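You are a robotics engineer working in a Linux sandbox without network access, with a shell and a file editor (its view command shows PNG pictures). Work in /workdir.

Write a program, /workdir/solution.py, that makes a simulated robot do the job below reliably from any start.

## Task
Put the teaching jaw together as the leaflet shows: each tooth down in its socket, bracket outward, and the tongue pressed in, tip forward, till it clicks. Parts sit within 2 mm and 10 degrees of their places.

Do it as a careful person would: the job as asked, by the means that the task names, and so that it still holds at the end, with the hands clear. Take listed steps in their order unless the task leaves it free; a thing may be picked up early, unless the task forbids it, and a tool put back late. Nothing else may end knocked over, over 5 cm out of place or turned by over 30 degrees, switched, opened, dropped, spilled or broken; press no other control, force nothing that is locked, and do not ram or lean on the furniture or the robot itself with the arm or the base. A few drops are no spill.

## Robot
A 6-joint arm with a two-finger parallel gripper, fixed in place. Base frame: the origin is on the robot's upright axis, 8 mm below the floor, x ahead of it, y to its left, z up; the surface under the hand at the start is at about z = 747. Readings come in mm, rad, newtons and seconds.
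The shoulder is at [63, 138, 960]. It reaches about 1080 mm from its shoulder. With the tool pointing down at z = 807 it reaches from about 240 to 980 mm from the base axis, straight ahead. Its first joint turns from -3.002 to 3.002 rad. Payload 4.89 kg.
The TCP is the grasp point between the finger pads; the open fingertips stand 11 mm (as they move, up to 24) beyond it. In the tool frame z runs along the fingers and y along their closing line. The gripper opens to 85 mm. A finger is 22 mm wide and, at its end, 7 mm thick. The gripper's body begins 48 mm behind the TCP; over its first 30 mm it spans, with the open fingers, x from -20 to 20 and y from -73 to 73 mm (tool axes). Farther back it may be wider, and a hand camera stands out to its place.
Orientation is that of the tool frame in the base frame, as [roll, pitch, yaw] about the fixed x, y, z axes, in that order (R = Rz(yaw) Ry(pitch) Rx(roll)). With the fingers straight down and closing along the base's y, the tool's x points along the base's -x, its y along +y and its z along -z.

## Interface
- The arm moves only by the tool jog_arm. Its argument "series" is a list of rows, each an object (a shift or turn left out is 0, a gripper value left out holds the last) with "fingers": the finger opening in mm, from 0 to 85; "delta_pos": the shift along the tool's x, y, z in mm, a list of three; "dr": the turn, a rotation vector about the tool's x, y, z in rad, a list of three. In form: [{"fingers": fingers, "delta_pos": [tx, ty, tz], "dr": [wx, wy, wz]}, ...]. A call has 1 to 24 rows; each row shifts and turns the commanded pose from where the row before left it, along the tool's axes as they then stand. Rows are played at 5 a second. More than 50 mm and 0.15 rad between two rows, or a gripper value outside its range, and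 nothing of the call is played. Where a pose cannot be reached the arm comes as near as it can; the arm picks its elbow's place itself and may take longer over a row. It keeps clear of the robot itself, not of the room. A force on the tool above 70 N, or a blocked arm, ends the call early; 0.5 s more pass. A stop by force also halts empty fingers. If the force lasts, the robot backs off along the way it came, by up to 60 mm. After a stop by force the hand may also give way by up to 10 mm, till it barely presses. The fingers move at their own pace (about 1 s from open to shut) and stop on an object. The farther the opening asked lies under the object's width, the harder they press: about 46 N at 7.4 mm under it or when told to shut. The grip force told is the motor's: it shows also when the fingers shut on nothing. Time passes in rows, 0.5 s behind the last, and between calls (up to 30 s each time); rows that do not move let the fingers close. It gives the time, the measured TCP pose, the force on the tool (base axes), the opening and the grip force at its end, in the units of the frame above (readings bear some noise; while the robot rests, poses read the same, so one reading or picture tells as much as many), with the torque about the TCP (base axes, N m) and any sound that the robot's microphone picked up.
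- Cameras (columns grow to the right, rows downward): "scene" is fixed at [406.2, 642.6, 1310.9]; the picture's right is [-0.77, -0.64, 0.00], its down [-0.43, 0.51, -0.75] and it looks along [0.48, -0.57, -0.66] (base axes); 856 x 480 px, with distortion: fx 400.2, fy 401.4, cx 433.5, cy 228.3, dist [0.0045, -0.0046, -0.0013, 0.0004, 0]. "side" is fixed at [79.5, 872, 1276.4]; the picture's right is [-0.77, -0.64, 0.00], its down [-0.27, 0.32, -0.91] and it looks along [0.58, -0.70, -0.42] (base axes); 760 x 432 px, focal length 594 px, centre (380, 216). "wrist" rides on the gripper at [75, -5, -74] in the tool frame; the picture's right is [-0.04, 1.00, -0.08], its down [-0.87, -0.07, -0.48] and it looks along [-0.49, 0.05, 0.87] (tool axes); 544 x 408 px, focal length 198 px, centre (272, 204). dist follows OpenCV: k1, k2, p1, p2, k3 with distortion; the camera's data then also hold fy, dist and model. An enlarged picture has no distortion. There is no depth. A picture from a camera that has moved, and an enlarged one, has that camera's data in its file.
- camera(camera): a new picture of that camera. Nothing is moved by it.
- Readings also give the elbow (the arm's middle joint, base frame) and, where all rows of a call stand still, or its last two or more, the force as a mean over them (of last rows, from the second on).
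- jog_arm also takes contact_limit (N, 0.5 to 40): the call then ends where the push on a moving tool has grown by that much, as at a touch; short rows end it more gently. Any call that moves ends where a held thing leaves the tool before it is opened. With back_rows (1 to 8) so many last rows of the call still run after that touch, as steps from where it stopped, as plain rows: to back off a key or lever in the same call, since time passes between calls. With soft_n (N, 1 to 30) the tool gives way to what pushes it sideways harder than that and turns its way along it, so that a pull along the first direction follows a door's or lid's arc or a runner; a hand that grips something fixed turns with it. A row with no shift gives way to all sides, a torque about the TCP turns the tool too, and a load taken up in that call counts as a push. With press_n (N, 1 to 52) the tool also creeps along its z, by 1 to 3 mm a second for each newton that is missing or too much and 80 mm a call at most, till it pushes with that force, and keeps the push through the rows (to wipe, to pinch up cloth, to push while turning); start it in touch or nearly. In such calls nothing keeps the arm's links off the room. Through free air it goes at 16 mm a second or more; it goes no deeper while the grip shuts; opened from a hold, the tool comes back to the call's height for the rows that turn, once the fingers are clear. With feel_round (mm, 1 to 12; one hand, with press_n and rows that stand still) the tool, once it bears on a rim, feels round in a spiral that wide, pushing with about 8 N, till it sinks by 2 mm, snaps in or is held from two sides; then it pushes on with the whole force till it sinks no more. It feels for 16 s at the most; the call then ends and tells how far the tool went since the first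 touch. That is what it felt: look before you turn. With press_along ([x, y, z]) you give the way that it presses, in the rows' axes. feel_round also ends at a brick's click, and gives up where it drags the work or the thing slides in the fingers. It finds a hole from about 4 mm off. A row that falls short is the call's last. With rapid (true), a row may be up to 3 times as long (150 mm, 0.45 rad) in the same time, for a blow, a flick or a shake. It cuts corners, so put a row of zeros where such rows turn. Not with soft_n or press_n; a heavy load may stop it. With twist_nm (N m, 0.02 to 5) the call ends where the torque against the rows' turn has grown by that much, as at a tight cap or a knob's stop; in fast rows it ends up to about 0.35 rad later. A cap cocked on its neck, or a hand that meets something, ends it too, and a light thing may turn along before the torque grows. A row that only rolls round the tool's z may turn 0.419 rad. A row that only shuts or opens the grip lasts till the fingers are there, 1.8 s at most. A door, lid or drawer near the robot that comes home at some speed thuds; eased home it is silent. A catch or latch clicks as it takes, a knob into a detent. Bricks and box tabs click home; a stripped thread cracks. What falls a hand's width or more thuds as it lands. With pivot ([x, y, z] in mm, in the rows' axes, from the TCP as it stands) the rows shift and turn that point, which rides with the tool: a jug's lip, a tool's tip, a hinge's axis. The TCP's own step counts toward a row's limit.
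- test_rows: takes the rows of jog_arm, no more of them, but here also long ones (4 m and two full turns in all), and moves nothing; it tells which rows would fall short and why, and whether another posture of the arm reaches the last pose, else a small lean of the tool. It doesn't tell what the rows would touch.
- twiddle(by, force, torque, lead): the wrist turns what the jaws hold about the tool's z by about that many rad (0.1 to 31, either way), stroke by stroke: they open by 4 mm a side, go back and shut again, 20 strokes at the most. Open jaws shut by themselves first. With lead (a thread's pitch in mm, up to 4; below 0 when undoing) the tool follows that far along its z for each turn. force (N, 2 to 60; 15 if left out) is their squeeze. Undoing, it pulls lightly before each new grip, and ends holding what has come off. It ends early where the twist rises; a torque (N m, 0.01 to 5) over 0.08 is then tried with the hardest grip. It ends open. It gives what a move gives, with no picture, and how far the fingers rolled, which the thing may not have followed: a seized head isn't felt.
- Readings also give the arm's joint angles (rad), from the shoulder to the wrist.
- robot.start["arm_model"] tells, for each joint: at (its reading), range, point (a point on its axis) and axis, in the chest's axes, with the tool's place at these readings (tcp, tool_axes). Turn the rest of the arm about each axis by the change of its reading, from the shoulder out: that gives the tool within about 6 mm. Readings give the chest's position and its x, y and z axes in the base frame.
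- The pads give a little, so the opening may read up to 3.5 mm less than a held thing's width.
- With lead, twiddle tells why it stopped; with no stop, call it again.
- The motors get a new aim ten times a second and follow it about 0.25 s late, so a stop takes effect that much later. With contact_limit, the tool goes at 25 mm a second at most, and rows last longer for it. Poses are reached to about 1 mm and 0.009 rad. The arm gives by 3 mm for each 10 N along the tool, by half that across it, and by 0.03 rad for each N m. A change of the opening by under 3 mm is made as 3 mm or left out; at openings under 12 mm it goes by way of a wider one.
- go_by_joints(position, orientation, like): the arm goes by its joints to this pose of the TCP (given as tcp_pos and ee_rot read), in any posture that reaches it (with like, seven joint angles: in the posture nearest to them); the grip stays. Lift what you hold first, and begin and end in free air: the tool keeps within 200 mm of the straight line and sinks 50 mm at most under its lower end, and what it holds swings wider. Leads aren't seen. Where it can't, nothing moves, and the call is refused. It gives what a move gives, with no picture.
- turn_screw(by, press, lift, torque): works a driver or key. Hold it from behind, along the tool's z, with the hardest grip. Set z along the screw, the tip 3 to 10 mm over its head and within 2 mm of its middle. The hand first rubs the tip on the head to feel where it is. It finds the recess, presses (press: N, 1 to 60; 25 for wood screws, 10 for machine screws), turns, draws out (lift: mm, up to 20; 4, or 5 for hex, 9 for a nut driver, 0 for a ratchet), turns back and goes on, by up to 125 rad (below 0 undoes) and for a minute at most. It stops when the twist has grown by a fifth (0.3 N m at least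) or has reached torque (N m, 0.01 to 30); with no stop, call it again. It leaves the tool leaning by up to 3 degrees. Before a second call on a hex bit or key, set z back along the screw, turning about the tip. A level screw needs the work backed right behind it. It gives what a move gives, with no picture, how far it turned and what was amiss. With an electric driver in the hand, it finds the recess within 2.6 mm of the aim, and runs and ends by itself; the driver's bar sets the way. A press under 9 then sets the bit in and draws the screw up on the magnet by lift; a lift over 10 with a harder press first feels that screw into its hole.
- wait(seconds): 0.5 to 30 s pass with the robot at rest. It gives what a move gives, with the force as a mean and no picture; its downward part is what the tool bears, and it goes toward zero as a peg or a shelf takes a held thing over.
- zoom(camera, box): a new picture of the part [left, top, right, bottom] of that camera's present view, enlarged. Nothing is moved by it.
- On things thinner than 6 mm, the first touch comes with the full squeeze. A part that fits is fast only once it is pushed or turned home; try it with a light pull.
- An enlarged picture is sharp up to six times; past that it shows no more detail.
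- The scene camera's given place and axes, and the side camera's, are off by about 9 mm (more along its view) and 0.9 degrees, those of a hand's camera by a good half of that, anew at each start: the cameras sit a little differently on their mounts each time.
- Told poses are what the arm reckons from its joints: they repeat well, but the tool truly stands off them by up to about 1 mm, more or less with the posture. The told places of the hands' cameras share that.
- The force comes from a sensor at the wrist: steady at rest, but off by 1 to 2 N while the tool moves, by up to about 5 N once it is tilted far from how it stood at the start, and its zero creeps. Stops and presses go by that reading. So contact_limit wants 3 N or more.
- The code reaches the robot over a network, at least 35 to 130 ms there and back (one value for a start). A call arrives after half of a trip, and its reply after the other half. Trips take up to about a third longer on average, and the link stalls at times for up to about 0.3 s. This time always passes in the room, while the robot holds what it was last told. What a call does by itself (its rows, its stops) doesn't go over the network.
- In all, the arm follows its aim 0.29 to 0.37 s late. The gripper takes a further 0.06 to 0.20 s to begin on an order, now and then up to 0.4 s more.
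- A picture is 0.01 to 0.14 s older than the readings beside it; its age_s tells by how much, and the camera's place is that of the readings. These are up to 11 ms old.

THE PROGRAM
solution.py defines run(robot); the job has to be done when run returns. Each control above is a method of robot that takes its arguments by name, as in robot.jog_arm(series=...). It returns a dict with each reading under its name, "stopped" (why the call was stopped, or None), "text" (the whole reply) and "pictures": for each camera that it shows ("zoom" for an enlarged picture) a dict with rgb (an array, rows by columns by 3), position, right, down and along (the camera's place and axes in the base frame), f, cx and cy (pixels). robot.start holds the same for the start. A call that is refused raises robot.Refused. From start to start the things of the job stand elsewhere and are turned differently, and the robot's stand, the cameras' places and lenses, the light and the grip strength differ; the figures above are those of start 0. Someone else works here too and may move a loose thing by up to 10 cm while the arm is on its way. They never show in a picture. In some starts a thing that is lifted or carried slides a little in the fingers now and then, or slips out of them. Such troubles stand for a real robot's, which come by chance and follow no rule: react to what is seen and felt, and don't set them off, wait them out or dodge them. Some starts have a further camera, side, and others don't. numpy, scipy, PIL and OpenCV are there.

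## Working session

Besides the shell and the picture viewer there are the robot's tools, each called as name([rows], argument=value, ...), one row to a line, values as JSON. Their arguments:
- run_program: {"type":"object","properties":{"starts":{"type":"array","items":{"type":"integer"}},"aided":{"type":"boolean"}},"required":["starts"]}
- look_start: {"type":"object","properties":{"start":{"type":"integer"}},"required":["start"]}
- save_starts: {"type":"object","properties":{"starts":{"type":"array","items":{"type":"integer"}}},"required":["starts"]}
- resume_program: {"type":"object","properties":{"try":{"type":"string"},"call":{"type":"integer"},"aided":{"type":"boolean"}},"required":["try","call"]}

Start 0 reads:
time: 0.0
tcp_pos: [601.5, 123.3, 1013.3]
ee_rot: [-3.14, 0.0, -3.141]
force: [0.0, 0.0, 0.0]
moment: [0.0, 0.0, 0.0]
opening: 85.3
gripper_force: 0.0
joint angles: [-0.019, 0.159, 0.0, 1.733, 1.892, 1.573, -0.019]
elbow: [126.8, 5.9, 1380.1]
chest position: [0.3, 0.1, 960.0]
chest axes: [[1.0, 0.0, 0.0], [0.0, 1.0, 0.0], [0.0, 0.0, 1.0]]
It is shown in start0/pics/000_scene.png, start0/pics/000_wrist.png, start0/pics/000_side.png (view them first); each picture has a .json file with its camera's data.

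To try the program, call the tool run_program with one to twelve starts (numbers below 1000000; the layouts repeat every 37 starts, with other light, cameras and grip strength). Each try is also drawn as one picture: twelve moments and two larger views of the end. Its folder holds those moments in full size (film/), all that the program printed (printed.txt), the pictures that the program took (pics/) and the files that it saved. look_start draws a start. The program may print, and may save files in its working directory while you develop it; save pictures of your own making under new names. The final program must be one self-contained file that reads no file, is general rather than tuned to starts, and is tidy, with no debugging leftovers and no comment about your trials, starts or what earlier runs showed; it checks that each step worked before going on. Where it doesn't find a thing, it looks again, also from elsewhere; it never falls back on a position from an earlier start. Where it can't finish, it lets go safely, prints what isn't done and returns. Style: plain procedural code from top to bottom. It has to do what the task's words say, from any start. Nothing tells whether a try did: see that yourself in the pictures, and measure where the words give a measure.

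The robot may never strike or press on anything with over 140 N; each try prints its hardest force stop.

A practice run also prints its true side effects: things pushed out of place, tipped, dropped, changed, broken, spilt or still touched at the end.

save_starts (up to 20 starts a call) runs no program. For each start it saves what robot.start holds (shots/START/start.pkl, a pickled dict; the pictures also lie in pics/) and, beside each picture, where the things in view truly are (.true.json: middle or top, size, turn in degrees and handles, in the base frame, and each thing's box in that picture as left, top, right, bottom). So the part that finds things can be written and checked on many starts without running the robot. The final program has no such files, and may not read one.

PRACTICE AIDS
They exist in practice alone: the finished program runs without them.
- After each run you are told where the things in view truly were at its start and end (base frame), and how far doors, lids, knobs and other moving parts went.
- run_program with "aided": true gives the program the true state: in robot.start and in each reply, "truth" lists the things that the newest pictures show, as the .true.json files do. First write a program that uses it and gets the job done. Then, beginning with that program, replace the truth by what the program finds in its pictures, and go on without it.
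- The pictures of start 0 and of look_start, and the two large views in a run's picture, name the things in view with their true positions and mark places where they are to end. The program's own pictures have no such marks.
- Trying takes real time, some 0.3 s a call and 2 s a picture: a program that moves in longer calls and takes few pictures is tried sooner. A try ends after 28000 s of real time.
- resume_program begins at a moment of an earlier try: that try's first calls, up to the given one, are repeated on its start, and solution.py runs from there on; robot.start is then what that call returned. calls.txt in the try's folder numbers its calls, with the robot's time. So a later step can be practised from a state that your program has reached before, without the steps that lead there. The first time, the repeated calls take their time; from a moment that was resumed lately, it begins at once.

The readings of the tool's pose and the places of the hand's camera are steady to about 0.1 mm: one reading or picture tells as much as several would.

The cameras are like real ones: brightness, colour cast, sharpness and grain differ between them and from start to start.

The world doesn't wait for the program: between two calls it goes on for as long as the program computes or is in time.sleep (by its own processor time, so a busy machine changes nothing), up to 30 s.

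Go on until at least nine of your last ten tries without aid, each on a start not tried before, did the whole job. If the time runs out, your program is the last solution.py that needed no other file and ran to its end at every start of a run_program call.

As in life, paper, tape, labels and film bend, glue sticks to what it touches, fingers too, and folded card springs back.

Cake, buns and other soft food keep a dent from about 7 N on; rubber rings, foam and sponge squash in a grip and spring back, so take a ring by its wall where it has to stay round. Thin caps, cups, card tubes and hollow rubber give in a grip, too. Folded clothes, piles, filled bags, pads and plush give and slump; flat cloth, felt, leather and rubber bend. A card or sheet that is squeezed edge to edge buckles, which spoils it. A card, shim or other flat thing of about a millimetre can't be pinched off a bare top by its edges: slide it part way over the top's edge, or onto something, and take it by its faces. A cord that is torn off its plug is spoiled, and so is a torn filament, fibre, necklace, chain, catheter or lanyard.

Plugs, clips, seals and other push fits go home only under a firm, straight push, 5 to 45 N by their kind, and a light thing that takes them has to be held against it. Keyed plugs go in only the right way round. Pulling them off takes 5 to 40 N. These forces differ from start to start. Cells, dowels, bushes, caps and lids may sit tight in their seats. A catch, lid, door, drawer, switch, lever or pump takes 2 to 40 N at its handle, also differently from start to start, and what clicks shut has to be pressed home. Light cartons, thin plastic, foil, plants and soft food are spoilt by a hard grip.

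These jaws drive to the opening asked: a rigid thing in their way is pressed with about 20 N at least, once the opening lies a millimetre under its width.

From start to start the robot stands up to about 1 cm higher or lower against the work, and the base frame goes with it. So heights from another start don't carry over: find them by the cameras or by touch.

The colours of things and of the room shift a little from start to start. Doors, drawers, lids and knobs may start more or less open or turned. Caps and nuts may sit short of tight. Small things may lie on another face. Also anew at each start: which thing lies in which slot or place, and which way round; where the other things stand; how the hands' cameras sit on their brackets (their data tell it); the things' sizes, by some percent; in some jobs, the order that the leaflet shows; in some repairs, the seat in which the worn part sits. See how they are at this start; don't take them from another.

```bash
cd /workdir; ls -laR . | head -50; cat start0/pics/*.json; nproc; free -g; python3 -c "import cv2, scipy, numpy; print(cv2.__version__, scipy.__version__, numpy.__version__)"; pip list 2>/dev/null
```

```text
.:
total 16
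drwxr-xr-x  4 agent agent 4096 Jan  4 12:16 .
drwxr-xr-x 22 root  root  4096 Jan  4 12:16 ..
drwxr-xr-x  2 agent agent 4096 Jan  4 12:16 pics
drwxr-xr-x  3 agent agent 4096 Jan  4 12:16 start0

./pics:
total 8
drwxr-xr-x 2 agent agent 4096 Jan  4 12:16 .
drwxr-xr-x 4 agent agent 4096 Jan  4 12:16 ..

./start0:
total 12
drwxr-xr-x 3 agent agent 4096 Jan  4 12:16 .
drwxr-xr-x 4 agent agent 4096 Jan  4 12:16 ..
drwxr-xr-x 2 agent agent 4096 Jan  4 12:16 pics

./start0/pics:
total 1488
drwxr-xr-x 2 agent agent   4096 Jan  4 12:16 .
drwxr-xr-x 3 agent agent   4096 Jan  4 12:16 ..
-rw-r--r-- 1 agent agent    276 Jan  1  1970 000_scene.json
-rw-r--r-- 1 agent agent 602197 Jan  1  1970 000_scene.png
-rw-r--r-- 1 agent agent    196 Jan  1  1970 000_side.json
-rw-r--r-- 1 agent agent 514198 Jan  1  1970 000_side.png
-rw-r--r-- 1 agent agent    194 Jan  1  1970 000_wrist.json
-rw-r--r-- 1 agent agent 380910 Jan  1  1970 000_wrist.png
{"position": [406.2, 642.6, 1310.9], "right": [-0.7662, -0.6426, 0.0], "down": [-0.4252, 0.5069, -0.7498], "along": [0.4819, -0.5745, -0.6616], "f": 400.2, "cx": 433.5, "cy": 228.3, "fy": 401.4, "dist": [0.0045, -0.0046, -0.0013, 0.0004, 0], "model": "radial", "age_s": 0.113}{"position": [79.5, 872.0, 1276.4], "right": [-0.7665, -0.6423, 0.0], "down": [-0.2683, 0.3202, -0.9086], "along": [0.5835, -0.6964, -0.4177], "f": 593.5, "cx": 380.0, "cy": 216.0, "age_s": 0.121}{"position": [526.5, 119.8, 1087.3], "right": [0.0382, 0.9961, 0.0807], "down": [0.8724, -0.0726, 0.4834], "along": [0.4873, 0.052, -0.8716], "f": 197.8, "cx": 272.0, "cy": 204.0, "age_s": 0.13}2
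               total        used        free      shared  buff/cache   available
Mem:               3           0           3           0           0           3
Swap:              0           0           0
4.12.0 1.16.1 2.3.5
```

View /workdir/start0/pics/000_scene.png

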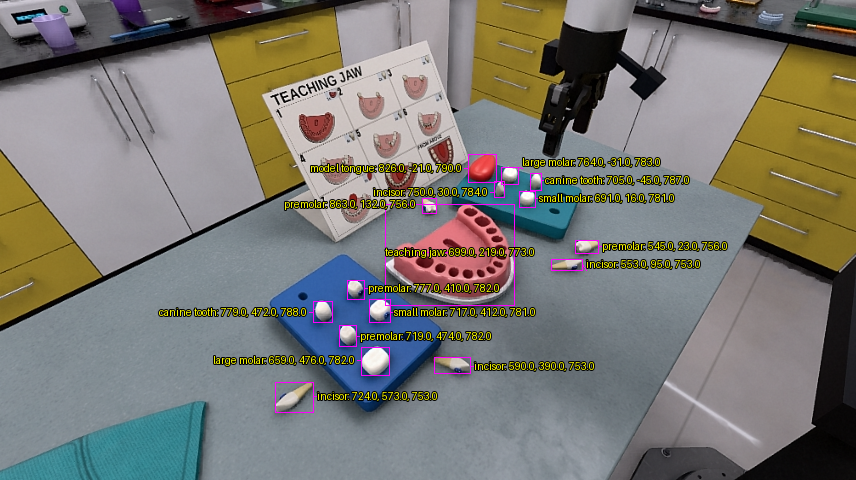

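View /workdir/start0/pics/000_wrist.png

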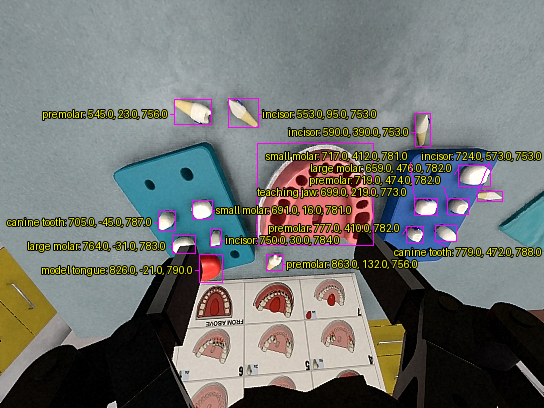

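View /workdir/start0/pics/000_side.png

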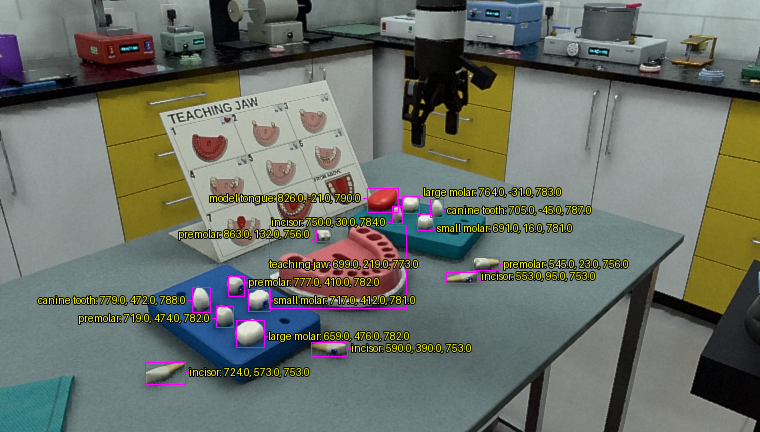

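save_starts(starts=[0,1,2,3,4,5,6,7,8,9,10,11,12,13,14,15,16,17,18,19])

```text
shots/0: start.pkl, pics/000_scene.true.json, pics/000_wrist.true.json, pics/000_side.true.json
shots/1: start.pkl, pics/000_scene.true.json, pics/000_wrist.true.json, pics/000_side.true.json
shots/2: start.pkl, pics/000_scene.true.json, pics/000_wrist.true.json, pics/000_side.true.json
shots/3: start.pkl, pics/000_scene.true.json, pics/000_wrist.true.json, pics/000_side.true.json
shots/4: start.pkl, pics/000_scene.true.json, pics/000_wrist.true.json, pics/000_side.true.json
shots/5: start.pkl, pics/000_scene.true.json, pics/000_wrist.true.json, pics/000_side.true.json
shots/6: start.pkl, pics/000_scene.true.json, pics/000_wrist.true.json, pics/000_side.true.json
shots/7: start.pkl, pics/000_scene.true.json, pics/000_wrist.true.json, pics/000_side.true.json
shots/8: start.pkl, pics/000_scene.true.json, pics/000_wrist.true.json, pics/000_side.true.json
shots/9: start.pkl, pics/000_scene.true.json, pics/000_wrist.true.json, pics/000_side.true.json
shots/10: start.pkl, pics/000_scene.true.json, pics/000_wrist.true.json, pics/000_side.true.json
shots/11: start.pkl, pics/000_scene.true.json, pics/000_wrist.true.json, pics/000_side.true.json
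shots/12: start.pkl, pics/000_scene.true.json, pics/000_wrist.true.json, pics/000_side.true.json
shots/13: start.pkl, pics/000_scene.true.json, pics/000_wrist.true.json, pics/000_side.true.json
shots/14: start.pkl, pics/000_scene.true.json, pics/000_wrist.true.json, pics/000_side.true.json
shots/15: start.pkl, pics/000_scene.true.json, pics/000_wrist.true.json, pics/000_side.true.json
shots/16: start.pkl, pics/000_scene.true.json, pics/000_wrist.true.json, pics/000_side.true.json
shots/17: start.pkl, pics/000_scene.true.json, pics/000_wrist.true.json, pics/000_side.true.json
shots/18: start.pkl, pics/000_scene.true.json, pics/000_wrist.true.json, pics/000_side.true.json
shots/19: start.pkl, pics/000_scene.true.json, pics/000_wrist.true.json, pics/000_side.true.json
```

look_start(start=1)

```text
time: 0.0
tcp_pos: [560.6, 11.6, 1082.3]
ee_rot: [-3.141, 0.002, 3.14]
force: [0.0, 0.0, 0.0]
moment: [0.0, 0.0, 0.0]
opening: 85.1
gripper_force: 0.0
joint angles: [-0.248, -0.012, 0.0, 1.738, 1.728, 1.569, -0.248]
elbow: [56.9, 8.1, 1384.8]
chest position: [0.1, 0.0, 959.9]
chest axes: [[1.0, 0.0001, 0.0], [-0.0001, 1.0, 0.0], [0.0, 0.0, 1.0]]
pictures: runs/002_start1/pics/000_scene.png, runs/002_start1/pics/000_wrist.png, runs/002_start1/pics/000_side.png
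```

View /workdir/runs/002_start1/pics/000_scene.png

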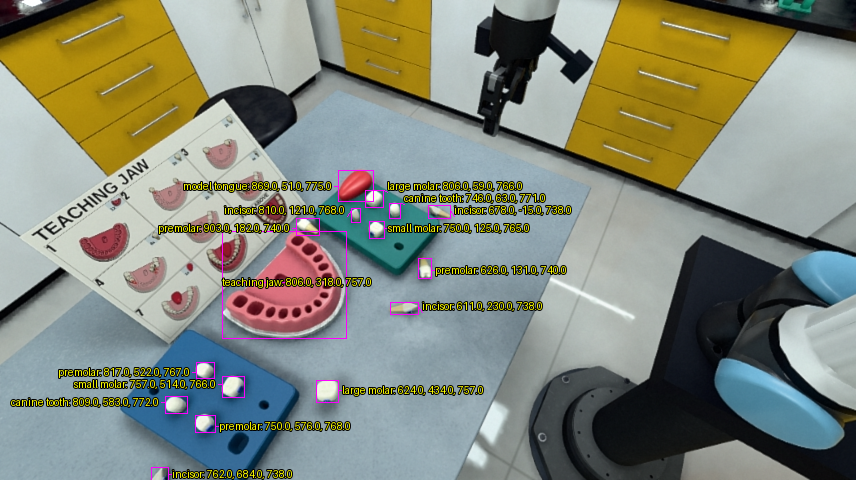

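View /workdir/shots/0/pics/000_scene.png

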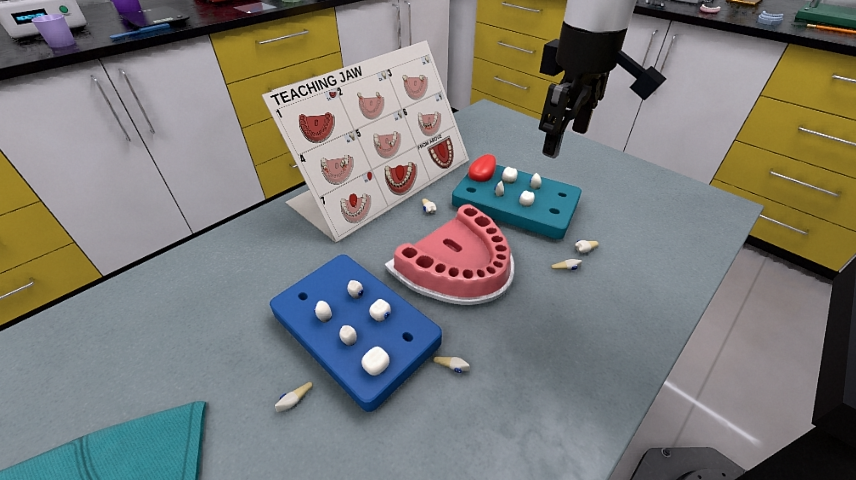

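save_starts(starts=[20,21,22,23,24,25,26,27,28,29,30,31,32,33,34,35,36,37,38,39])

```text
shots/20: start.pkl, pics/000_scene.true.json, pics/000_wrist.true.json, pics/000_side.true.json
shots/21: start.pkl, pics/000_scene.true.json, pics/000_wrist.true.json, pics/000_side.true.json
shots/22: start.pkl, pics/000_scene.true.json, pics/000_wrist.true.json, pics/000_side.true.json
shots/23: start.pkl, pics/000_scene.true.json, pics/000_wrist.true.json, pics/000_side.true.json
shots/24: start.pkl, pics/000_scene.true.json, pics/000_wrist.true.json, pics/000_side.true.json
shots/25: start.pkl, pics/000_scene.true.json, pics/000_wrist.true.json, pics/000_side.true.json
shots/26: start.pkl, pics/000_scene.true.json, pics/000_wrist.true.json, pics/000_side.true.json
shots/27: start.pkl, pics/000_scene.true.json, pics/000_wrist.true.json, pics/000_side.true.json
shots/28: start.pkl, pics/000_scene.true.json, pics/000_wrist.true.json, pics/000_side.true.json
shots/29: start.pkl, pics/000_scene.true.json, pics/000_wrist.true.json, pics/000_side.true.json
shots/30: start.pkl, pics/000_scene.true.json, pics/000_wrist.true.json, pics/000_side.true.json
shots/31: start.pkl, pics/000_scene.true.json, pics/000_wrist.true.json, pics/000_side.true.json
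shots/32: start.pkl, pics/000_scene.true.json, pics/000_wrist.true.json, pics/000_side.true.json
shots/33: start.pkl, pics/000_scene.true.json, pics/000_wrist.true.json, pics/000_side.true.json
shots/34: start.pkl, pics/000_scene.true.json, pics/000_wrist.true.json, pics/000_side.true.json
shots/35: start.pkl, pics/000_scene.true.json, pics/000_wrist.true.json, pics/000_side.true.json
shots/36: start.pkl, pics/000_scene.true.json, pics/000_wrist.true.json, pics/000_side.true.json
shots/37: start.pkl, pics/000_scene.true.json, pics/000_wrist.true.json, pics/000_side.true.json
shots/38: start.pkl, pics/000_scene.true.json, pics/000_wrist.true.json, pics/000_side.true.json
shots/39: start.pkl, pics/000_scene.true.json, pics/000_wrist.true.json, pics/000_side.true.json
```

```bash
cd /workdir; cat > tab.py <<'E'
import json,pickle,glob,sys
import numpy as np
for s in range(40):
    d=pickle.load(open(f'shots/{s}/start.pkl','rb'))
    th={}
    for f in glob.glob(f'shots/{s}/pics/*.true.json'):
        for t in json.load(open(f))['things']:
            th[(t['name'],tuple(t['centre']))]=t
    th=list(th.values())
    j=[t for t in th if t['name']=='teaching jaw'][0]
    print(s,list(d['pictures']),d['tcp_pos'],'jaw',j['centre'],j['size'],j['yaw'],j['foot_top_z'],len(th))
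    tz=j['foot_top_z'][0]
    out=[]
    for t in th:
        if t is j: continue
        if t['tilt']>3 or t['foot_top_z'][0]<tz+4 or t['name'] not in('incisor','canine tooth','premolar','large molar','small molar'):
            out.append('%s(%d,%d,%d t%d)'%(t['name'][:7],*t['centre'][:2],t['centre'][2]-tz,t['tilt']))
    print('    ',' '.join(out))
E
python3 tab.py
```

```text
0 ['scene', 'wrist', 'side'] [601.5, 123.3, 1013.3] jaw [699.0, 219.0, 773.0] [224.0, 192.0, 52.0] -95.0 [747.0, 799.0] 16
     incisor(590,390,6 t83) incisor(724,573,6 t83) incisor(553,95,6 t83) premola(545,23,9 t80) premola(863,132,9 t80) model t(826,-21,43 t0)
1 ['scene', 'wrist', 'side'] [560.6, 11.6, 1082.3] jaw [806.0, 318.0, 757.0] [224.0, 192.0, 52.0] -88.0 [732.0, 783.0] 16
     incisor(611,230,6 t83) incisor(762,684,6 t83) incisor(678,-15,6 t83) premola(626,131,8 t80) premola(903,182,8 t80) large m(624,434,25 t0) model t(869,51,43 t0)
2 ['scene', 'wrist', 'side'] [281.0, 537.1, 1061.6] jaw [678.0, 384.0, 771.0] [216.0, 185.0, 50.0] -102.0 [746.0, 796.0] 16
     incisor(824,690,6 t83) incisor(544,213,6 t83) premola(859,83,8 t80) premola(818,296,8 t80) large m(524,510,25 t0) model t(782,55,42 t0)
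3 ['scene', 'wrist', 'side'] [604.6, 103.3, 1052.2] jaw [746.0, 345.0, 761.0] [224.0, 192.0, 52.0] -109.0 [735.0, 787.0] 16
     incisor(618,444,6 t83) incisor(854,655,6 t83) incisor(615,228,6 t83) canine (661,22,8 t82) premola(655,194,8 t80) premola(901,174,8 t80) model t(822,-9,43 t0)
4 ['scene', 'wrist', 'side'] [559.2, 37.1, 999.6] jaw [714.0, 386.0, 755.0] [210.0, 181.0, 49.0] -85.0 [730.0, 779.0] 16
     incisor(570,485,6 t83) incisor(728,711,6 t83) incisor(618,222,6 t83) premola(580,242,8 t80) premola(832,383,8 t80) model t(825,125,41 t0)
5 ['scene', 'wrist', 'side'] [621.2, 111.4, 1034.6] jaw [694.0, 304.0, 764.0] [213.0, 183.0, 49.0] -75.0 [739.0, 789.0] 16
     incisor(550,400,6 t83) incisor(675,669,6 t83) incisor(557,114,6 t83) premola(722,183,8 t80) premola(843,275,8 t80) model t(843,38,41 t0)
6 ['scene', 'wrist', 'side'] [551.3, -104.0, 1086.9] jaw [582.0, 335.0, 773.0] [214.0, 184.0, 50.0] -173.0 [748.0, 798.0] 16
     incisor(415,507,6 t83) incisor(639,693,6 t83) incisor(463,187,6 t83) premola(488,156,8 t80) premola(727,399,8 t80) model t(727,87,41 t0)
7 ['scene', 'wrist', 'side'] [558.4, -49.5, 1098.8] jaw [708.0, 342.0, 767.0] [203.0, 175.0, 47.0] 87.0 [744.0, 791.0] 16
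     incisor(819,621,5 t83) incisor(687,699,5 t83) incisor(570,233,5 t83) premola(514,140,7 t80) premola(803,174,7 t80) model t(771,86,39 t0)
8 ['scene', 'wrist', 'side'] [560.6, 6.6, 1081.5] jaw [750.0, 279.0, 775.0] [224.0, 192.0, 52.0] -83.0 [749.0, 801.0] 16
     incisor(619,473,6 t83) incisor(599,130,6 t83) canine (717,120,8 t82) premola(932,38,8 t80) premola(914,210,8 t80) model t(874,26,43 t0)
9 ['scene', 'wrist', 'side'] [579.3, -221.2, 1056.6] jaw [676.0, 222.0, 758.0] [220.0, 190.0, 51.0] -4.0 [732.0, 783.0] 16
     incisor(716,578,6 t83) premola(576,25,8 t80) large m(494,336,25 t0) model t(806,-53,42 t0)
10 ['scene', 'wrist', 'side'] [467.7, 271.8, 1054.2] jaw [605.0, 413.0, 772.0] [224.0, 192.0, 52.0] -93.0 [746.0, 798.0] 16
     incisor(454,266,6 t83) incisor(548,731,6 t83) incisor(576,67,6 t83) premola(536,245,8 t80) premola(725,350,8 t80) large m(409,475,26 t0) model t(758,181,43 t0)
11 ['scene', 'wrist', 'side'] [528.9, 185.6, 1073.1] jaw [587.0, 322.0, 760.0] [224.0, 192.0, 52.0] -89.0 [735.0, 786.0] 16
     incisor(780,587,6 t83) incisor(619,645,6 t83) incisor(450,111,6 t83) canine (543,-23,8 t82) premola(786,-32,8 t80) premola(743,216,8 t80) large m(421,452,25 t0) model t(715,28,43 t0)
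12 ['scene', 'wrist', 'side'] [537.9, 162.8, 1015.5] jaw [770.0, 234.0, 766.0] [224.0, 192.0, 52.0] -96.0 [740.0, 792.0] 16
     incisor(597,413,6 t83) incisor(808,591,6 t83) incisor(587,110,6 t83) premola(663,-66,8 t80) premola(787,94,8 t80) large m(580,340,26 t0) model t(808,-90,43 t0)
13 ['scene', 'wrist', 'side'] [566.7, 90.5, 1065.9] jaw [757.0, 207.0, 767.0] [206.0, 177.0, 48.0] -101.0 [743.0, 791.0] 16
     incisor(800,333,6 t83) premola(643,115,8 t80) premola(917,19,8 t80) large m(639,358,24 t0) model t(833,-88,39 t0)
14 ['scene', 'wrist', 'side'] [299.0, 444.1, 1081.1] jaw [716.0, 288.0, 754.0] [200.0, 172.0, 46.0] -92.0 [730.0, 777.0] 16
     incisor(668,466,6 t83) incisor(646,-7,6 t83) premola(578,150,8 t80) premola(877,178,8 t80) model t(807,47,39 t0)
15 ['scene', 'wrist', 'side'] [478.2, 385.9, 1095.9] jaw [707.0, 364.0, 762.0] [218.0, 187.0, 50.0] -102.0 [736.0, 787.0] 16
     incisor(890,665,6 t83) incisor(800,743,6 t83) incisor(555,204,6 t83) premola(542,312,9 t80) premola(851,253,9 t80) large m(520,509,26 t0) model t(790,96,42 t0)
16 ['scene', 'wrist', 'side'] [405.8, 391.7, 1062.2] jaw [727.0, 231.0, 771.0] [209.0, 180.0, 48.0] 164.0 [747.0, 795.0] 16
     incisor(938,525,5 t83) incisor(744,575,5 t83) incisor(926,-24,7 t81) premola(585,99,7 t80) model t(808,-33,40 t0)
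17 ['scene', 'wrist', 'side'] [559.9, 19.8, 1036.6] jaw [654.0, 350.0, 769.0] [205.0, 177.0, 48.0] -86.0 [746.0, 793.0] 16
     incisor(559,448,5 t83) incisor(777,671,5 t83) incisor(687,212,5 t83) premola(800,66,7 t80) premola(776,222,7 t80) model t(723,66,39 t0)
18 ['scene', 'wrist', 'side'] [587.6, -19.7, 1070.6] jaw [681.0, 301.0, 774.0] [224.0, 192.0, 52.0] -95.0 [748.0, 800.0] 16
     incisor(658,447,6 t83) incisor(676,657,6 t83) incisor(568,185,6 t83) premola(899,68,8 t80) premola(803,290,8 t80) large m(520,481,26 t0) model t(791,13,43 t0)
19 ['scene', 'wrist', 'side'] [620.9, -106.8, 1079.0] jaw [743.0, 335.0, 763.0] [206.0, 178.0, 48.0] -162.0 [739.0, 787.0] 16
     incisor(568,416,6 t83) incisor(755,654,6 t83) incisor(665,188,6 t83) premola(675,-25,8 t80) model t(840,18,40 t0)
20 ['scene', 'wrist', 'side'] [547.1, 250.8, 1063.7] jaw [696.0, 401.0, 772.0] [218.0, 188.0, 51.0] -91.0 [747.0, 798.0] 16
     incisor(898,656,6 t83) incisor(581,292,6 t83) premola(584,229,8 t80) premola(824,394,8 t80) large m(532,524,25 t0) model t(821,151,42 t0)
21 ['scene', 'wrist', 'side'] [544.2, 134.3, 1097.9] jaw [680.0, 313.0, 774.0] [218.0, 188.0, 51.0] -90.0 [749.0, 799.0] 16
     incisor(530,469,5 t83) incisor(754,645,5 t83) incisor(563,213,5 t83) premola(626,174,8 t80) premola(853,92,8 t80) large m(549,385,25 t0) model t(800,32,42 t0)
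22 ['scene', 'wrist', 'side'] [574.4, 132.8, 1064.5] jaw [608.0, 358.0, 773.0] [223.0, 192.0, 52.0] -96.0 [747.0, 799.0] 16
     incisor(663,689,6 t83) incisor(470,171,6 t83) premola(547,170,8 t80) premola(771,184,8 t80) large m(431,404,26 t0) model t(750,77,43 t0)
23 ['scene', 'wrist', 'side'] [560.5, -10.7, 1026.1] jaw [591.0, 249.0, 768.0] [225.0, 193.0, 52.0] 177.0 [742.0, 794.0] 16
     incisor(881,521,6 t83) incisor(530,93,6 t83) premola(807,133,8 t80) large m(505,425,26 t0) model t(764,-31,43 t0)
24 ['scene', 'wrist', 'side'] [468.8, -269.8, 1006.3] jaw [686.0, 251.0, 759.0] [224.0, 192.0, 52.0] -86.0 [733.0, 785.0] 16
     incisor(601,375,6 t83) incisor(723,603,6 t83) incisor(626,-87,6 t83) premola(875,7,8 t80) premola(824,104,8 t80) model t(808,-42,43 t0)
25 ['scene', 'wrist', 'side'] [595.1, -93.0, 1040.0] jaw [671.0, 326.0, 762.0] [201.0, 173.0, 47.0] -74.0 [739.0, 785.0] 16
     incisor(893,100,5 t83) premola(728,207,7 t80) premola(867,192,7 t80) model t(823,52,38 t0)
26 ['scene', 'wrist', 'side'] [420.5, 296.6, 1056.4] jaw [737.0, 316.0, 755.0] [212.0, 182.0, 49.0] -86.0 [731.0, 780.0] 16
     incisor(620,445,5 t83) incisor(803,676,6 t83) incisor(592,173,5 t83) premola(581,206,8 t80) premola(830,192,8 t80) large m(541,450,24 t0) model t(831,62,40 t0)
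27 ['scene', 'wrist', 'side'] [567.3, 45.6, 1103.1] jaw [613.0, 330.0, 775.0] [218.0, 187.0, 50.0] -170.0 [750.0, 800.0] 16
     incisor(653,463,6 t83) incisor(686,708,6 t83) premola(481,245,8 t80) premola(711,215,8 t80) model t(710,86,42 t0)
28 ['scene', 'wrist', 'side'] [501.0, -192.7, 991.3] jaw [741.0, 300.0, 756.0] [211.0, 181.0, 49.0] -92.0 [732.0, 781.0] 16
     incisor(742,442,5 t83) incisor(641,152,6 t83) premola(906,-46,8 t80) premola(864,158,8 t80) large m(629,506,24 t0) model t(873,37,40 t0)
29 ['scene', 'wrist', 'side'] [510.9, 394.4, 1097.8] jaw [683.0, 247.0, 772.0] [223.0, 191.0, 52.0] -178.0 [746.0, 798.0] 16
     incisor(654,387,6 t83) incisor(677,644,6 t83) premola(770,-52,9 t80) premola(758,404,9 t80) large m(521,391,26 t0) model t(752,18,43 t0)
30 ['scene', 'wrist', 'side'] [529.7, 183.4, 1083.0] jaw [673.0, 389.0, 774.0] [224.0, 192.0, 52.0] 71.0 [748.0, 799.0] 16
     incisor(600,48,6 t83) premola(829,143,8 t80) large m(464,515,26 t0) model t(739,116,43 t0)
31 ['scene', 'wrist', 'side'] [549.4, 109.4, 1051.7] jaw [679.0, 306.0, 766.0] [218.0, 188.0, 51.0] -107.0 [741.0, 791.0] 16
     incisor(671,442,5 t83) incisor(826,638,5 t83) premola(899,-15,8 t80) premola(886,424,8 t80) large m(531,419,25 t0) model t(839,32,41 t0)
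32 ['scene', 'wrist', 'side'] [621.1, -20.3, 1053.2] jaw [652.0, 270.0, 766.0] [208.0, 179.0, 48.0] -95.0 [742.0, 790.0] 16
     incisor(583,419,6 t83) premola(539,110,8 t80) premola(839,33,8 t80) model t(783,-13,40 t0)
33 ['scene', 'wrist', 'side'] [457.8, 368.8, 993.5] jaw [680.0, 280.0, 756.0] [214.0, 184.0, 49.0] 84.0 [731.0, 780.0] 16
     incisor(902,464,6 t83) incisor(691,661,7 t82) incisor(540,117,7 t82) premola(647,-66,8 t80) premola(872,192,8 t80) model t(817,20,41 t0)
34 ['scene', 'wrist', 'side'] [246.0, 389.7, 1092.0] jaw [677.0, 267.0, 775.0] [224.0, 192.0, 52.0] -89.0 [749.0, 801.0] 16
     incisor(512,186,6 t83) incisor(761,619,6 t83) incisor(528,75,6 t83) premola(835,-21,9 t80) premola(826,330,9 t80) large m(501,374,26 t0) model t(786,24,43 t0)
35 ['scene', 'wrist', 'side'] [542.6, 140.2, 1045.6] jaw [718.0, 259.0, 761.0] [207.0, 178.0, 48.0] -82.0 [737.0, 785.0] 16
     incisor(659,421,6 t83) incisor(841,618,6 t83) incisor(666,149,6 t83) premola(764,127,8 t80) premola(849,294,8 t80) large m(523,426,24 t0) model t(826,-35,40 t0)
36 ['scene', 'wrist', 'side'] [380.6, 423.6, 1017.6] jaw [656.0, 346.0, 762.0] [224.0, 192.0, 52.0] 178.0 [736.0, 788.0] 16
     incisor(882,660,6 t83) incisor(793,715,6 t83) incisor(871,102,6 t83) premola(812,269,8 t80) large m(686,488,26 t0) model t(820,109,43 t0)
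37 ['scene', 'wrist', 'side'] [415.3, 256.3, 1009.4] jaw [699.0, 219.0, 773.0] [224.0, 192.0, 52.0] -95.0 [747.0, 799.0] 16
     incisor(590,390,6 t83) incisor(724,573,6 t83) incisor(553,95,6 t83) premola(545,23,9 t80) premola(863,132,9 t80) model t(826,-21,43 t0)
38 ['scene', 'wrist', 'side'] [365.3, 356.7, 1009.1] jaw [806.0, 318.0, 757.0] [224.0, 192.0, 52.0] -88.0 [732.0, 783.0] 16
     incisor(611,230,6 t83) incisor(762,684,6 t83) incisor(678,-15,6 t83) premola(626,131,8 t80) premola(903,182,8 t80) large m(624,434,25 t0) model t(869,51,43 t0)
39 ['scene', 'wrist', 'side'] [223.6, 450.6, 1081.9] jaw [678.0, 384.0, 771.0] [216.0, 185.0, 50.0] -102.0 [746.0, 796.0] 16
     incisor(824,690,6 t83) incisor(544,213,6 t83) premola(859,83,8 t80) premola(818,296,8 t80) large m(524,510,25 t0) model t(782,55,42 t0)
```

```bash
cd /workdir; cat > solution.py <<'E'
import numpy as np, pickle
from scipy.spatial.transform import Rotation as Rot
def run(robot):
    out=[]
    for cam,box in [('scene',[255,35,475,245]),('scene',[380,195,525,310]),('scene',[445,145,605,275]),('scene',[265,250,480,420]),('side',[150,65,385,265]),('side',[360,180,460,240])]:
        r=robot.zoom(camera=cam,box=box)
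        print(r['text']); print({k:(v if k!='rgb' else v.shape) for k,v in r['pictures']['zoom'].items()})
    print(r.keys())
    print(r.get('truth'))
    r=robot.jog_arm(series=[{'delta_pos':[0,0,-10]}])
    print(r['text']); print(r.keys()); print(r['pictures'].keys())
    print(r.get('truth'))
    print(dir(robot))
E
```

```text
(no output)
```

run_program(starts=[0], aided=true)

```text
start 0: the program ran to its end; ended at 2 s after 7 calls; force stops 0; side effects: none; picture: runs/004_start0/film.png
truly, at the start (base frame, mm): teaching jaw middle [699.0, 219.0, 773.0], turned -95.0 degrees; incisor middle [590.0, 390.0, 753.0], turned -133.0 degrees; incisor middle [724.0, 573.0, 753.0], turned 113.0 degrees; incisor middle [553.0, 95.0, 753.0], turned -109.0 degrees; incisor middle [750.0, 30.0, 784.0], turned 94.0 degrees; canine tooth middle [779.0, 472.0, 788.0], turned 117.0 degrees; canine tooth middle [705.0, -45.0, 787.0], turned 112.0 degrees; premolar middle [719.0, 474.0, 782.0], turned 88.0 degrees; premolar middle [545.0, 23.0, 756.0], turned 38.0 degrees; premolar middle [777.0, 410.0, 782.0], turned -86.0 degrees; premolar middle [863.0, 132.0, 756.0], turned 125.0 degrees; large molar middle [659.0, 476.0, 782.0], turned 88.0 degrees; large molar middle [764.0, -31.0, 783.0], turned 112.0 degrees; small molar middle [691.0, 16.0, 781.0], turned 103.0 degrees; small molar middle [717.0, 412.0, 781.0], turned -88.0 degrees; model tongue middle [826.0, -21.0, 790.0], turned 13.0 degrees
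truly, at the end (base frame, mm): teaching jaw middle [699.0, 219.0, 773.0], turned -95.0 degrees; incisor middle [590.0, 390.0, 753.0], turned -133.0 degrees; incisor middle [724.0, 573.0, 753.0], turned 113.0 degrees; incisor middle [553.0, 95.0, 753.0], turned -109.0 degrees; incisor middle [750.0, 30.0, 784.0], turned 94.0 degrees; canine tooth middle [779.0, 472.0, 788.0], turned 117.0 degrees; canine tooth middle [705.0, -45.0, 787.0], turned 112.0 degrees; premolar middle [719.0, 474.0, 782.0], turned 88.0 degrees; premolar middle [545.0, 23.0, 756.0], turned 38.0 degrees; premolar middle [777.0, 410.0, 782.0], turned -86.0 degrees; premolar middle [863.0, 132.0, 756.0], turned 125.0 degrees; large molar middle [659.0, 476.0, 782.0], turned 88.0 degrees; large molar middle [764.0, -31.0, 783.0], turned 112.0 degrees; small molar middle [691.0, 16.0, 781.0], turned 103.0 degrees; small molar middle [717.0, 412.0, 781.0], turned -88.0 degrees; model tongue middle [826.0, -21.0, 790.0], turned 13.0 degrees
 56.0], 'yaw': -133.0, 'tilt': 83, 'foot_top_z': [741.0, 766.0]}, {'name': 'incisor', 'centre': [724.0, 573.0, 753.0], 'size': [17.0, 19.0, 56.0], 'yaw': 113.0, 'tilt': 83, 'foot_top_z': [741.0, 766.0]}, {'name': 'incisor', 'centre': [553.0, 95.0, 753.0], 'size': [17.0, 19.0, 56.0], 'yaw': -109.0, 'tilt': 83, 'foot_top_z': [741.0, 766.0]}, {'name': 'incisor', 'centre': [750.0, 30.0, 784.0], 'size': [17.0, 19.0, 56.0], 'yaw': 94.0, 'tilt': 0, 'foot_top_z': [756.0, 812.0]}, {'name': 'canine tooth', 'centre': [779.0, 472.0, 788.0], 'size': [22.0, 23.0, 62.0], 'yaw': 117.0, 'tilt': 0, 'foot_top_z': [757.0, 819.0]}, {'name': 'canine tooth', 'centre': [705.0, -45.0, 787.0], 'size': [22.0, 23.0, 62.0], 'yaw': 112.0, 'tilt': 0, 'foot_top_z': [756.0, 818.0]}, {'name': 'premolar',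 'centre': [719.0, 474.0, 782.0], 'size': [22.0, 25.0, 54.0], 'yaw': 88.0, 'tilt': 0, 'foot_top_z': [756.0, 809.0]}, {'name': 'premolar', 'centre': [545.0, 23.0, 756.0], 'size': [22.0, 25.0, 54.0], 'yaw': 38.0, 'tilt': 80, 'foot_top_z': [740.0, 772.0]}, {'name': 'premolar', 'centre': [777.0, 410.0, 782.0], 'size': [22.0, 25.0, 54.0], 'yaw': -86.0, 'tilt': 0, 'foot_top_z': [756.0, 809.0]}, {'name': 'premolar', 'centre': [863.0, 132.0, 756.0], 'size': [22.0, 25.0, 54.0], 'yaw': 125.0, 'tilt': 80, 'foot_top_z': [740.0, 772.0]}, {'name': 'large molar', 'centre': [659.0, 476.0, 782.0], 'size': [35.0, 32.0, 52.0], 'yaw': 88.0, 'tilt': 0, 'foot_top_z': [756.0, 807.0]}, {'name': 'large molar', 'centre': [764.0, -31.0, 783.0], 'size': [35.0, 32.0, 52.0], 'yaw': 112.0, 'tilt': 0, 'foot_top_z': [757.0, 809.0]}, {'name': 'small molar', 'centre': [691.0, 16.0, 781.0], 'size': [30.0, 28.0, 51.0], 'yaw': 103.0, 'tilt': 0, 'foot_top_z': [756.0, 806.0]}, {'name': 'small molar', 'centre': [717.0, 412.0, 781.0], 'size': [30.0, 28.0, 51.0], 'yaw': -88.0, 'tilt': 0, 'foot_top_z': [756.0, 806.0]}, {'name': 'model tongue', 'centre': [826.0, -21.0, 790.0], 'size': [55.0, 95.0, 40.0], 'yaw': 13.0, 'tilt': 0, 'foot_top_z': [770.0, 811.0]}]
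['Refused', '__class__', '__copy__', '__deepcopy__', '__delattr__', '__dict__', '__dir__', '__doc__', '__eq__', '__firstlineno__', '__format__', '__ge__', '__getattr__', '__getattribute__', '__getstate__', '__gt__', '__hash__', '__init__', '__init_subclass__', '__le__', '__lt__', '__module__', '__ne__', '__new__', '__reduce__', '__reduce_ex__', '__repr__', '__setattr__', '__sizeof__', '__static_attributes__', '__str__', '__subclasshook__', '__weakref__', '_answer', '_n', 'start']
```

```bash
cd /workdir; ls -R runs/004_start0; cut -c1-700 runs/004_start0/printed.txt; cat runs/004_start0/calls.txt
```

```text
runs/004_start0:
calls.txt
film
film.png
pics
printed.txt
solution.py

runs/004_start0/film:
00_0s.png
01_0s.png
02_0s.png
03_0s.png
04_0s.png
05_0s.png
06_2s.png
07_2s.png
08_2s.png
09_2s.png
10_2s.png
11_2s.png

runs/004_start0/pics:
000_scene.json
000_scene.png
000_side.json
000_side.png
000_wrist.json
000_wrist.png
001_zoom.json
001_zoom.png
002_zoom.json
002_zoom.png
003_zoom.json
003_zoom.png
004_zoom.json
004_zoom.png
005_zoom.json
005_zoom.png
006_zoom.json
006_zoom.png
2.29 times; it has an f, cx and cy of its own
{'position': array([ 406.2,  642.6, 1310.9]), 'right': array([-0.7662, -0.6426,  0.    ]), 'down': array([-0.4252,  0.5069, -0.7498]), 'along': array([ 0.4819, -0.5745, -0.6616]), 'f': 917.7, 'cx': 584.9, 'cy': 440.7, 'age_s': 0.113, 'rgb': (479, 856, 3)}
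4.18 times; it has an f, cx and cy of its own
{'position': array([ 406.2,  642.6, 1310.9]), 'right': array([-0.7662, -0.6426,  0.    ]), 'down': array([-0.4252,  0.5069, -0.7498]), 'along': array([ 0.4819, -0.5745, -0.6616]), 'f': 1671.7, 'cx': 348.6, 'cy': 138.5, 'age_s': 0.119, 'rgb': (479, 856, 3)}
3.70 times; it has an f, cx and cy of its own
{'position': array([ 406.2,  642.6, 1310.9]), 'right': array([-0.7662, -0.6426,  0.    ]), 'down': array([-0.4252,  0.5069, -0.7498]), 'along': array([ 0.4819, -0.5745, -0.6616]), 'f': 1480.0, 'cx': 89.9, 'cy': 306.6, 'age_s': 0.126, 'rgb': (479, 856, 3)}
2.82 times; it has an f, cx and cy of its own
{'position': array([ 406.2,  642.6, 1310.9]), 'right': array([-0.7662, -0.6426,  0.    ]), 'down': array([-0.4252,  0.5069, -0.7498]), 'along': array([ 0.4819, -0.5745, -0.6616]), 'f': 1129.2, 'cx': 600.3, 'cy': -61.2, 'age_s': 0.132, 'rgb': (479, 856, 3)}
2.16 times; it has an f, cx and cy of its own
{'position': array([  79.5,  872. , 1276.4]), 'right': array([-0.7665, -0.6423,  0.    ]), 'down': array([-0.2683,  0.3202, -0.9086]), 'along': array([ 0.5835, -0.6964, -0.4177]), 'f': 1281.9, 'cx': 623.0, 'cy': 326.2, 'age_s': 0.137, 'rgb': (432, 760, 3)}
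7.20 times; it has an f, cx and cy of its own
{'position': array([  79.5,  872. , 1276.4]), 'right': array([-0.7665, -0.6423,  0.    ]), 'down': array([-0.2683,  0.3202, -0.9086]), 'along': array([ 0.5835, -0.6964, -0.4177]), 'f': 4272.9, 'cx': 164.0, 'cy': 259.2, 'age_s': 0.134, 'rgb': (432, 760, 3)}
dict_keys(['stopped', 'text', '7.20 times; it has an f, cx and cy of its own', 'truth', 'pictures'])
[{'name': 'teaching jaw', 'centre': [699.0, 219.0, 773.0], 'size': [224.0, 192.0, 52.0], 'yaw': -95.0, 'tilt': 0, 'foot_top_z': [747.0, 799.0]}, {'name': 'incisor', 'centre': [590.0, 390.0, 753.0], 'size': [17.0, 19.0, 56.0], 'yaw': -133.0, 'tilt': 83, 'foot_top_z': [741.0, 766.0]}, {'name': 'incisor', 'centre': [724.0, 573.0, 753.0], 'size': [17.0, 19.0, 56.0], 'yaw': 113.0, 'tilt': 83, 'foot_top_z': [741.0, 766.0]}, {'name': 'incisor', 'centre': [553.0, 95.0, 753.0], 'size': [17.0, 19.0, 56.0], 'yaw': -109.0, 'tilt': 83, 'foot_top_z': [741.0, 766.0]}, {'name': 'incisor', 'centre': [750.0, 30.0, 784.0], 'size': [17.0, 19.0, 56.0], 'yaw': 94.0, 'tilt': 0, 'foot_top_z': [756.0, 812.0]}, {'nam
time: 1.8
tcp_pos: [601.4, 123.1, 1023.2]
ee_rot: [-3.14, 0.0, -3.141]
force: [0.2, 0.5, -0.1]
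moment: [-0.06, 0.02, -0.01]
opening: 85.3
gripper_force: 0.0
joint angles: [-0.019, 0.152, 0.0, 1.716, 1.868, 1.573, -0.019]
elbow: [124.0, 6.0, 1380.1]
joints allow a turn about the tool's z of: [2.967, -2.967]
chest position: [0.3, 0.1, 960.0]
chest axes: [[1.0, 0.0, 0.0], [0.0, 1.0, 0.0], [0.0, 0.0, 1.0]]
dict_keys(['stopped', 'text', 'time', 'tcp_pos', 'ee_rot', 'force', 'moment', 'opening', 'gripper_force', 'joint angles', 'elbow', "joints allow a turn about the tool's z of", 'chest position', 'chest axes', 'truth', 'pictures'])
dict_keys([])
[{'name': 'teaching jaw', 'centre': [699.0, 219.0, 773.0], 'size': [224.0, 192.0, 52.0], 'yaw': -95.0, 'tilt': 0, 'foot_top_z': [747.0, 799.0]}, {'name': 'incisor', 'centre': [590.0, 390.0, 753.0], 'size': [17.0, 19.0, 56.0], 'yaw': -133.0, 'tilt': 83, 'foot_top_z': [741.0, 766.0]}, {'name': 'incisor', 'centre': [724.0, 573.0, 753.0], 'size': [17.0, 19.0, 56.0], 'yaw': 113.0, 'tilt': 83, 'foot_top_z': [741.0, 766.0]}, {'name': 'incisor', 'centre': [553.0, 95.0, 753.0], 'size': [17.0, 19.0, 56.0], 'yaw': -109.0, 'tilt': 83, 'foot_top_z': [741.0, 766.0]}, {'name': 'incisor', 'centre': [750.0, 30.0, 784.0], 'size': [17.0, 19.0, 56.0], 'yaw': 94.0, 'tilt': 0, 'foot_top_z': [756.0, 812.0]}, {'nam
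['Refused', '__class__', '__copy__', '__deepcopy__', '__delattr__', '__dict__', '__dir__', '__doc__', '__eq__', '__firstlineno__', '__format__', '__ge__', '__getattr__', '__getattribute__', '__getstate__', '__gt__', '__hash__', '__init__', '__init_subclass__', '__le__', '__lt__', '__module__', '__ne__', '__new__', '__reduce__', '__reduce_ex__', '__repr__', '__setattr__', '__sizeof__', '__static_attributes__', '__str__', '__subclasshook__', '__weakref__', '_answer', '_n', 'start']
1 0.1 s zoom
2 0.2 s zoom
3 0.4 s zoom
4 0.5 s zoom
5 0.7 s zoom
6 0.8 s zoom
7 1.8 s jog_arm
```

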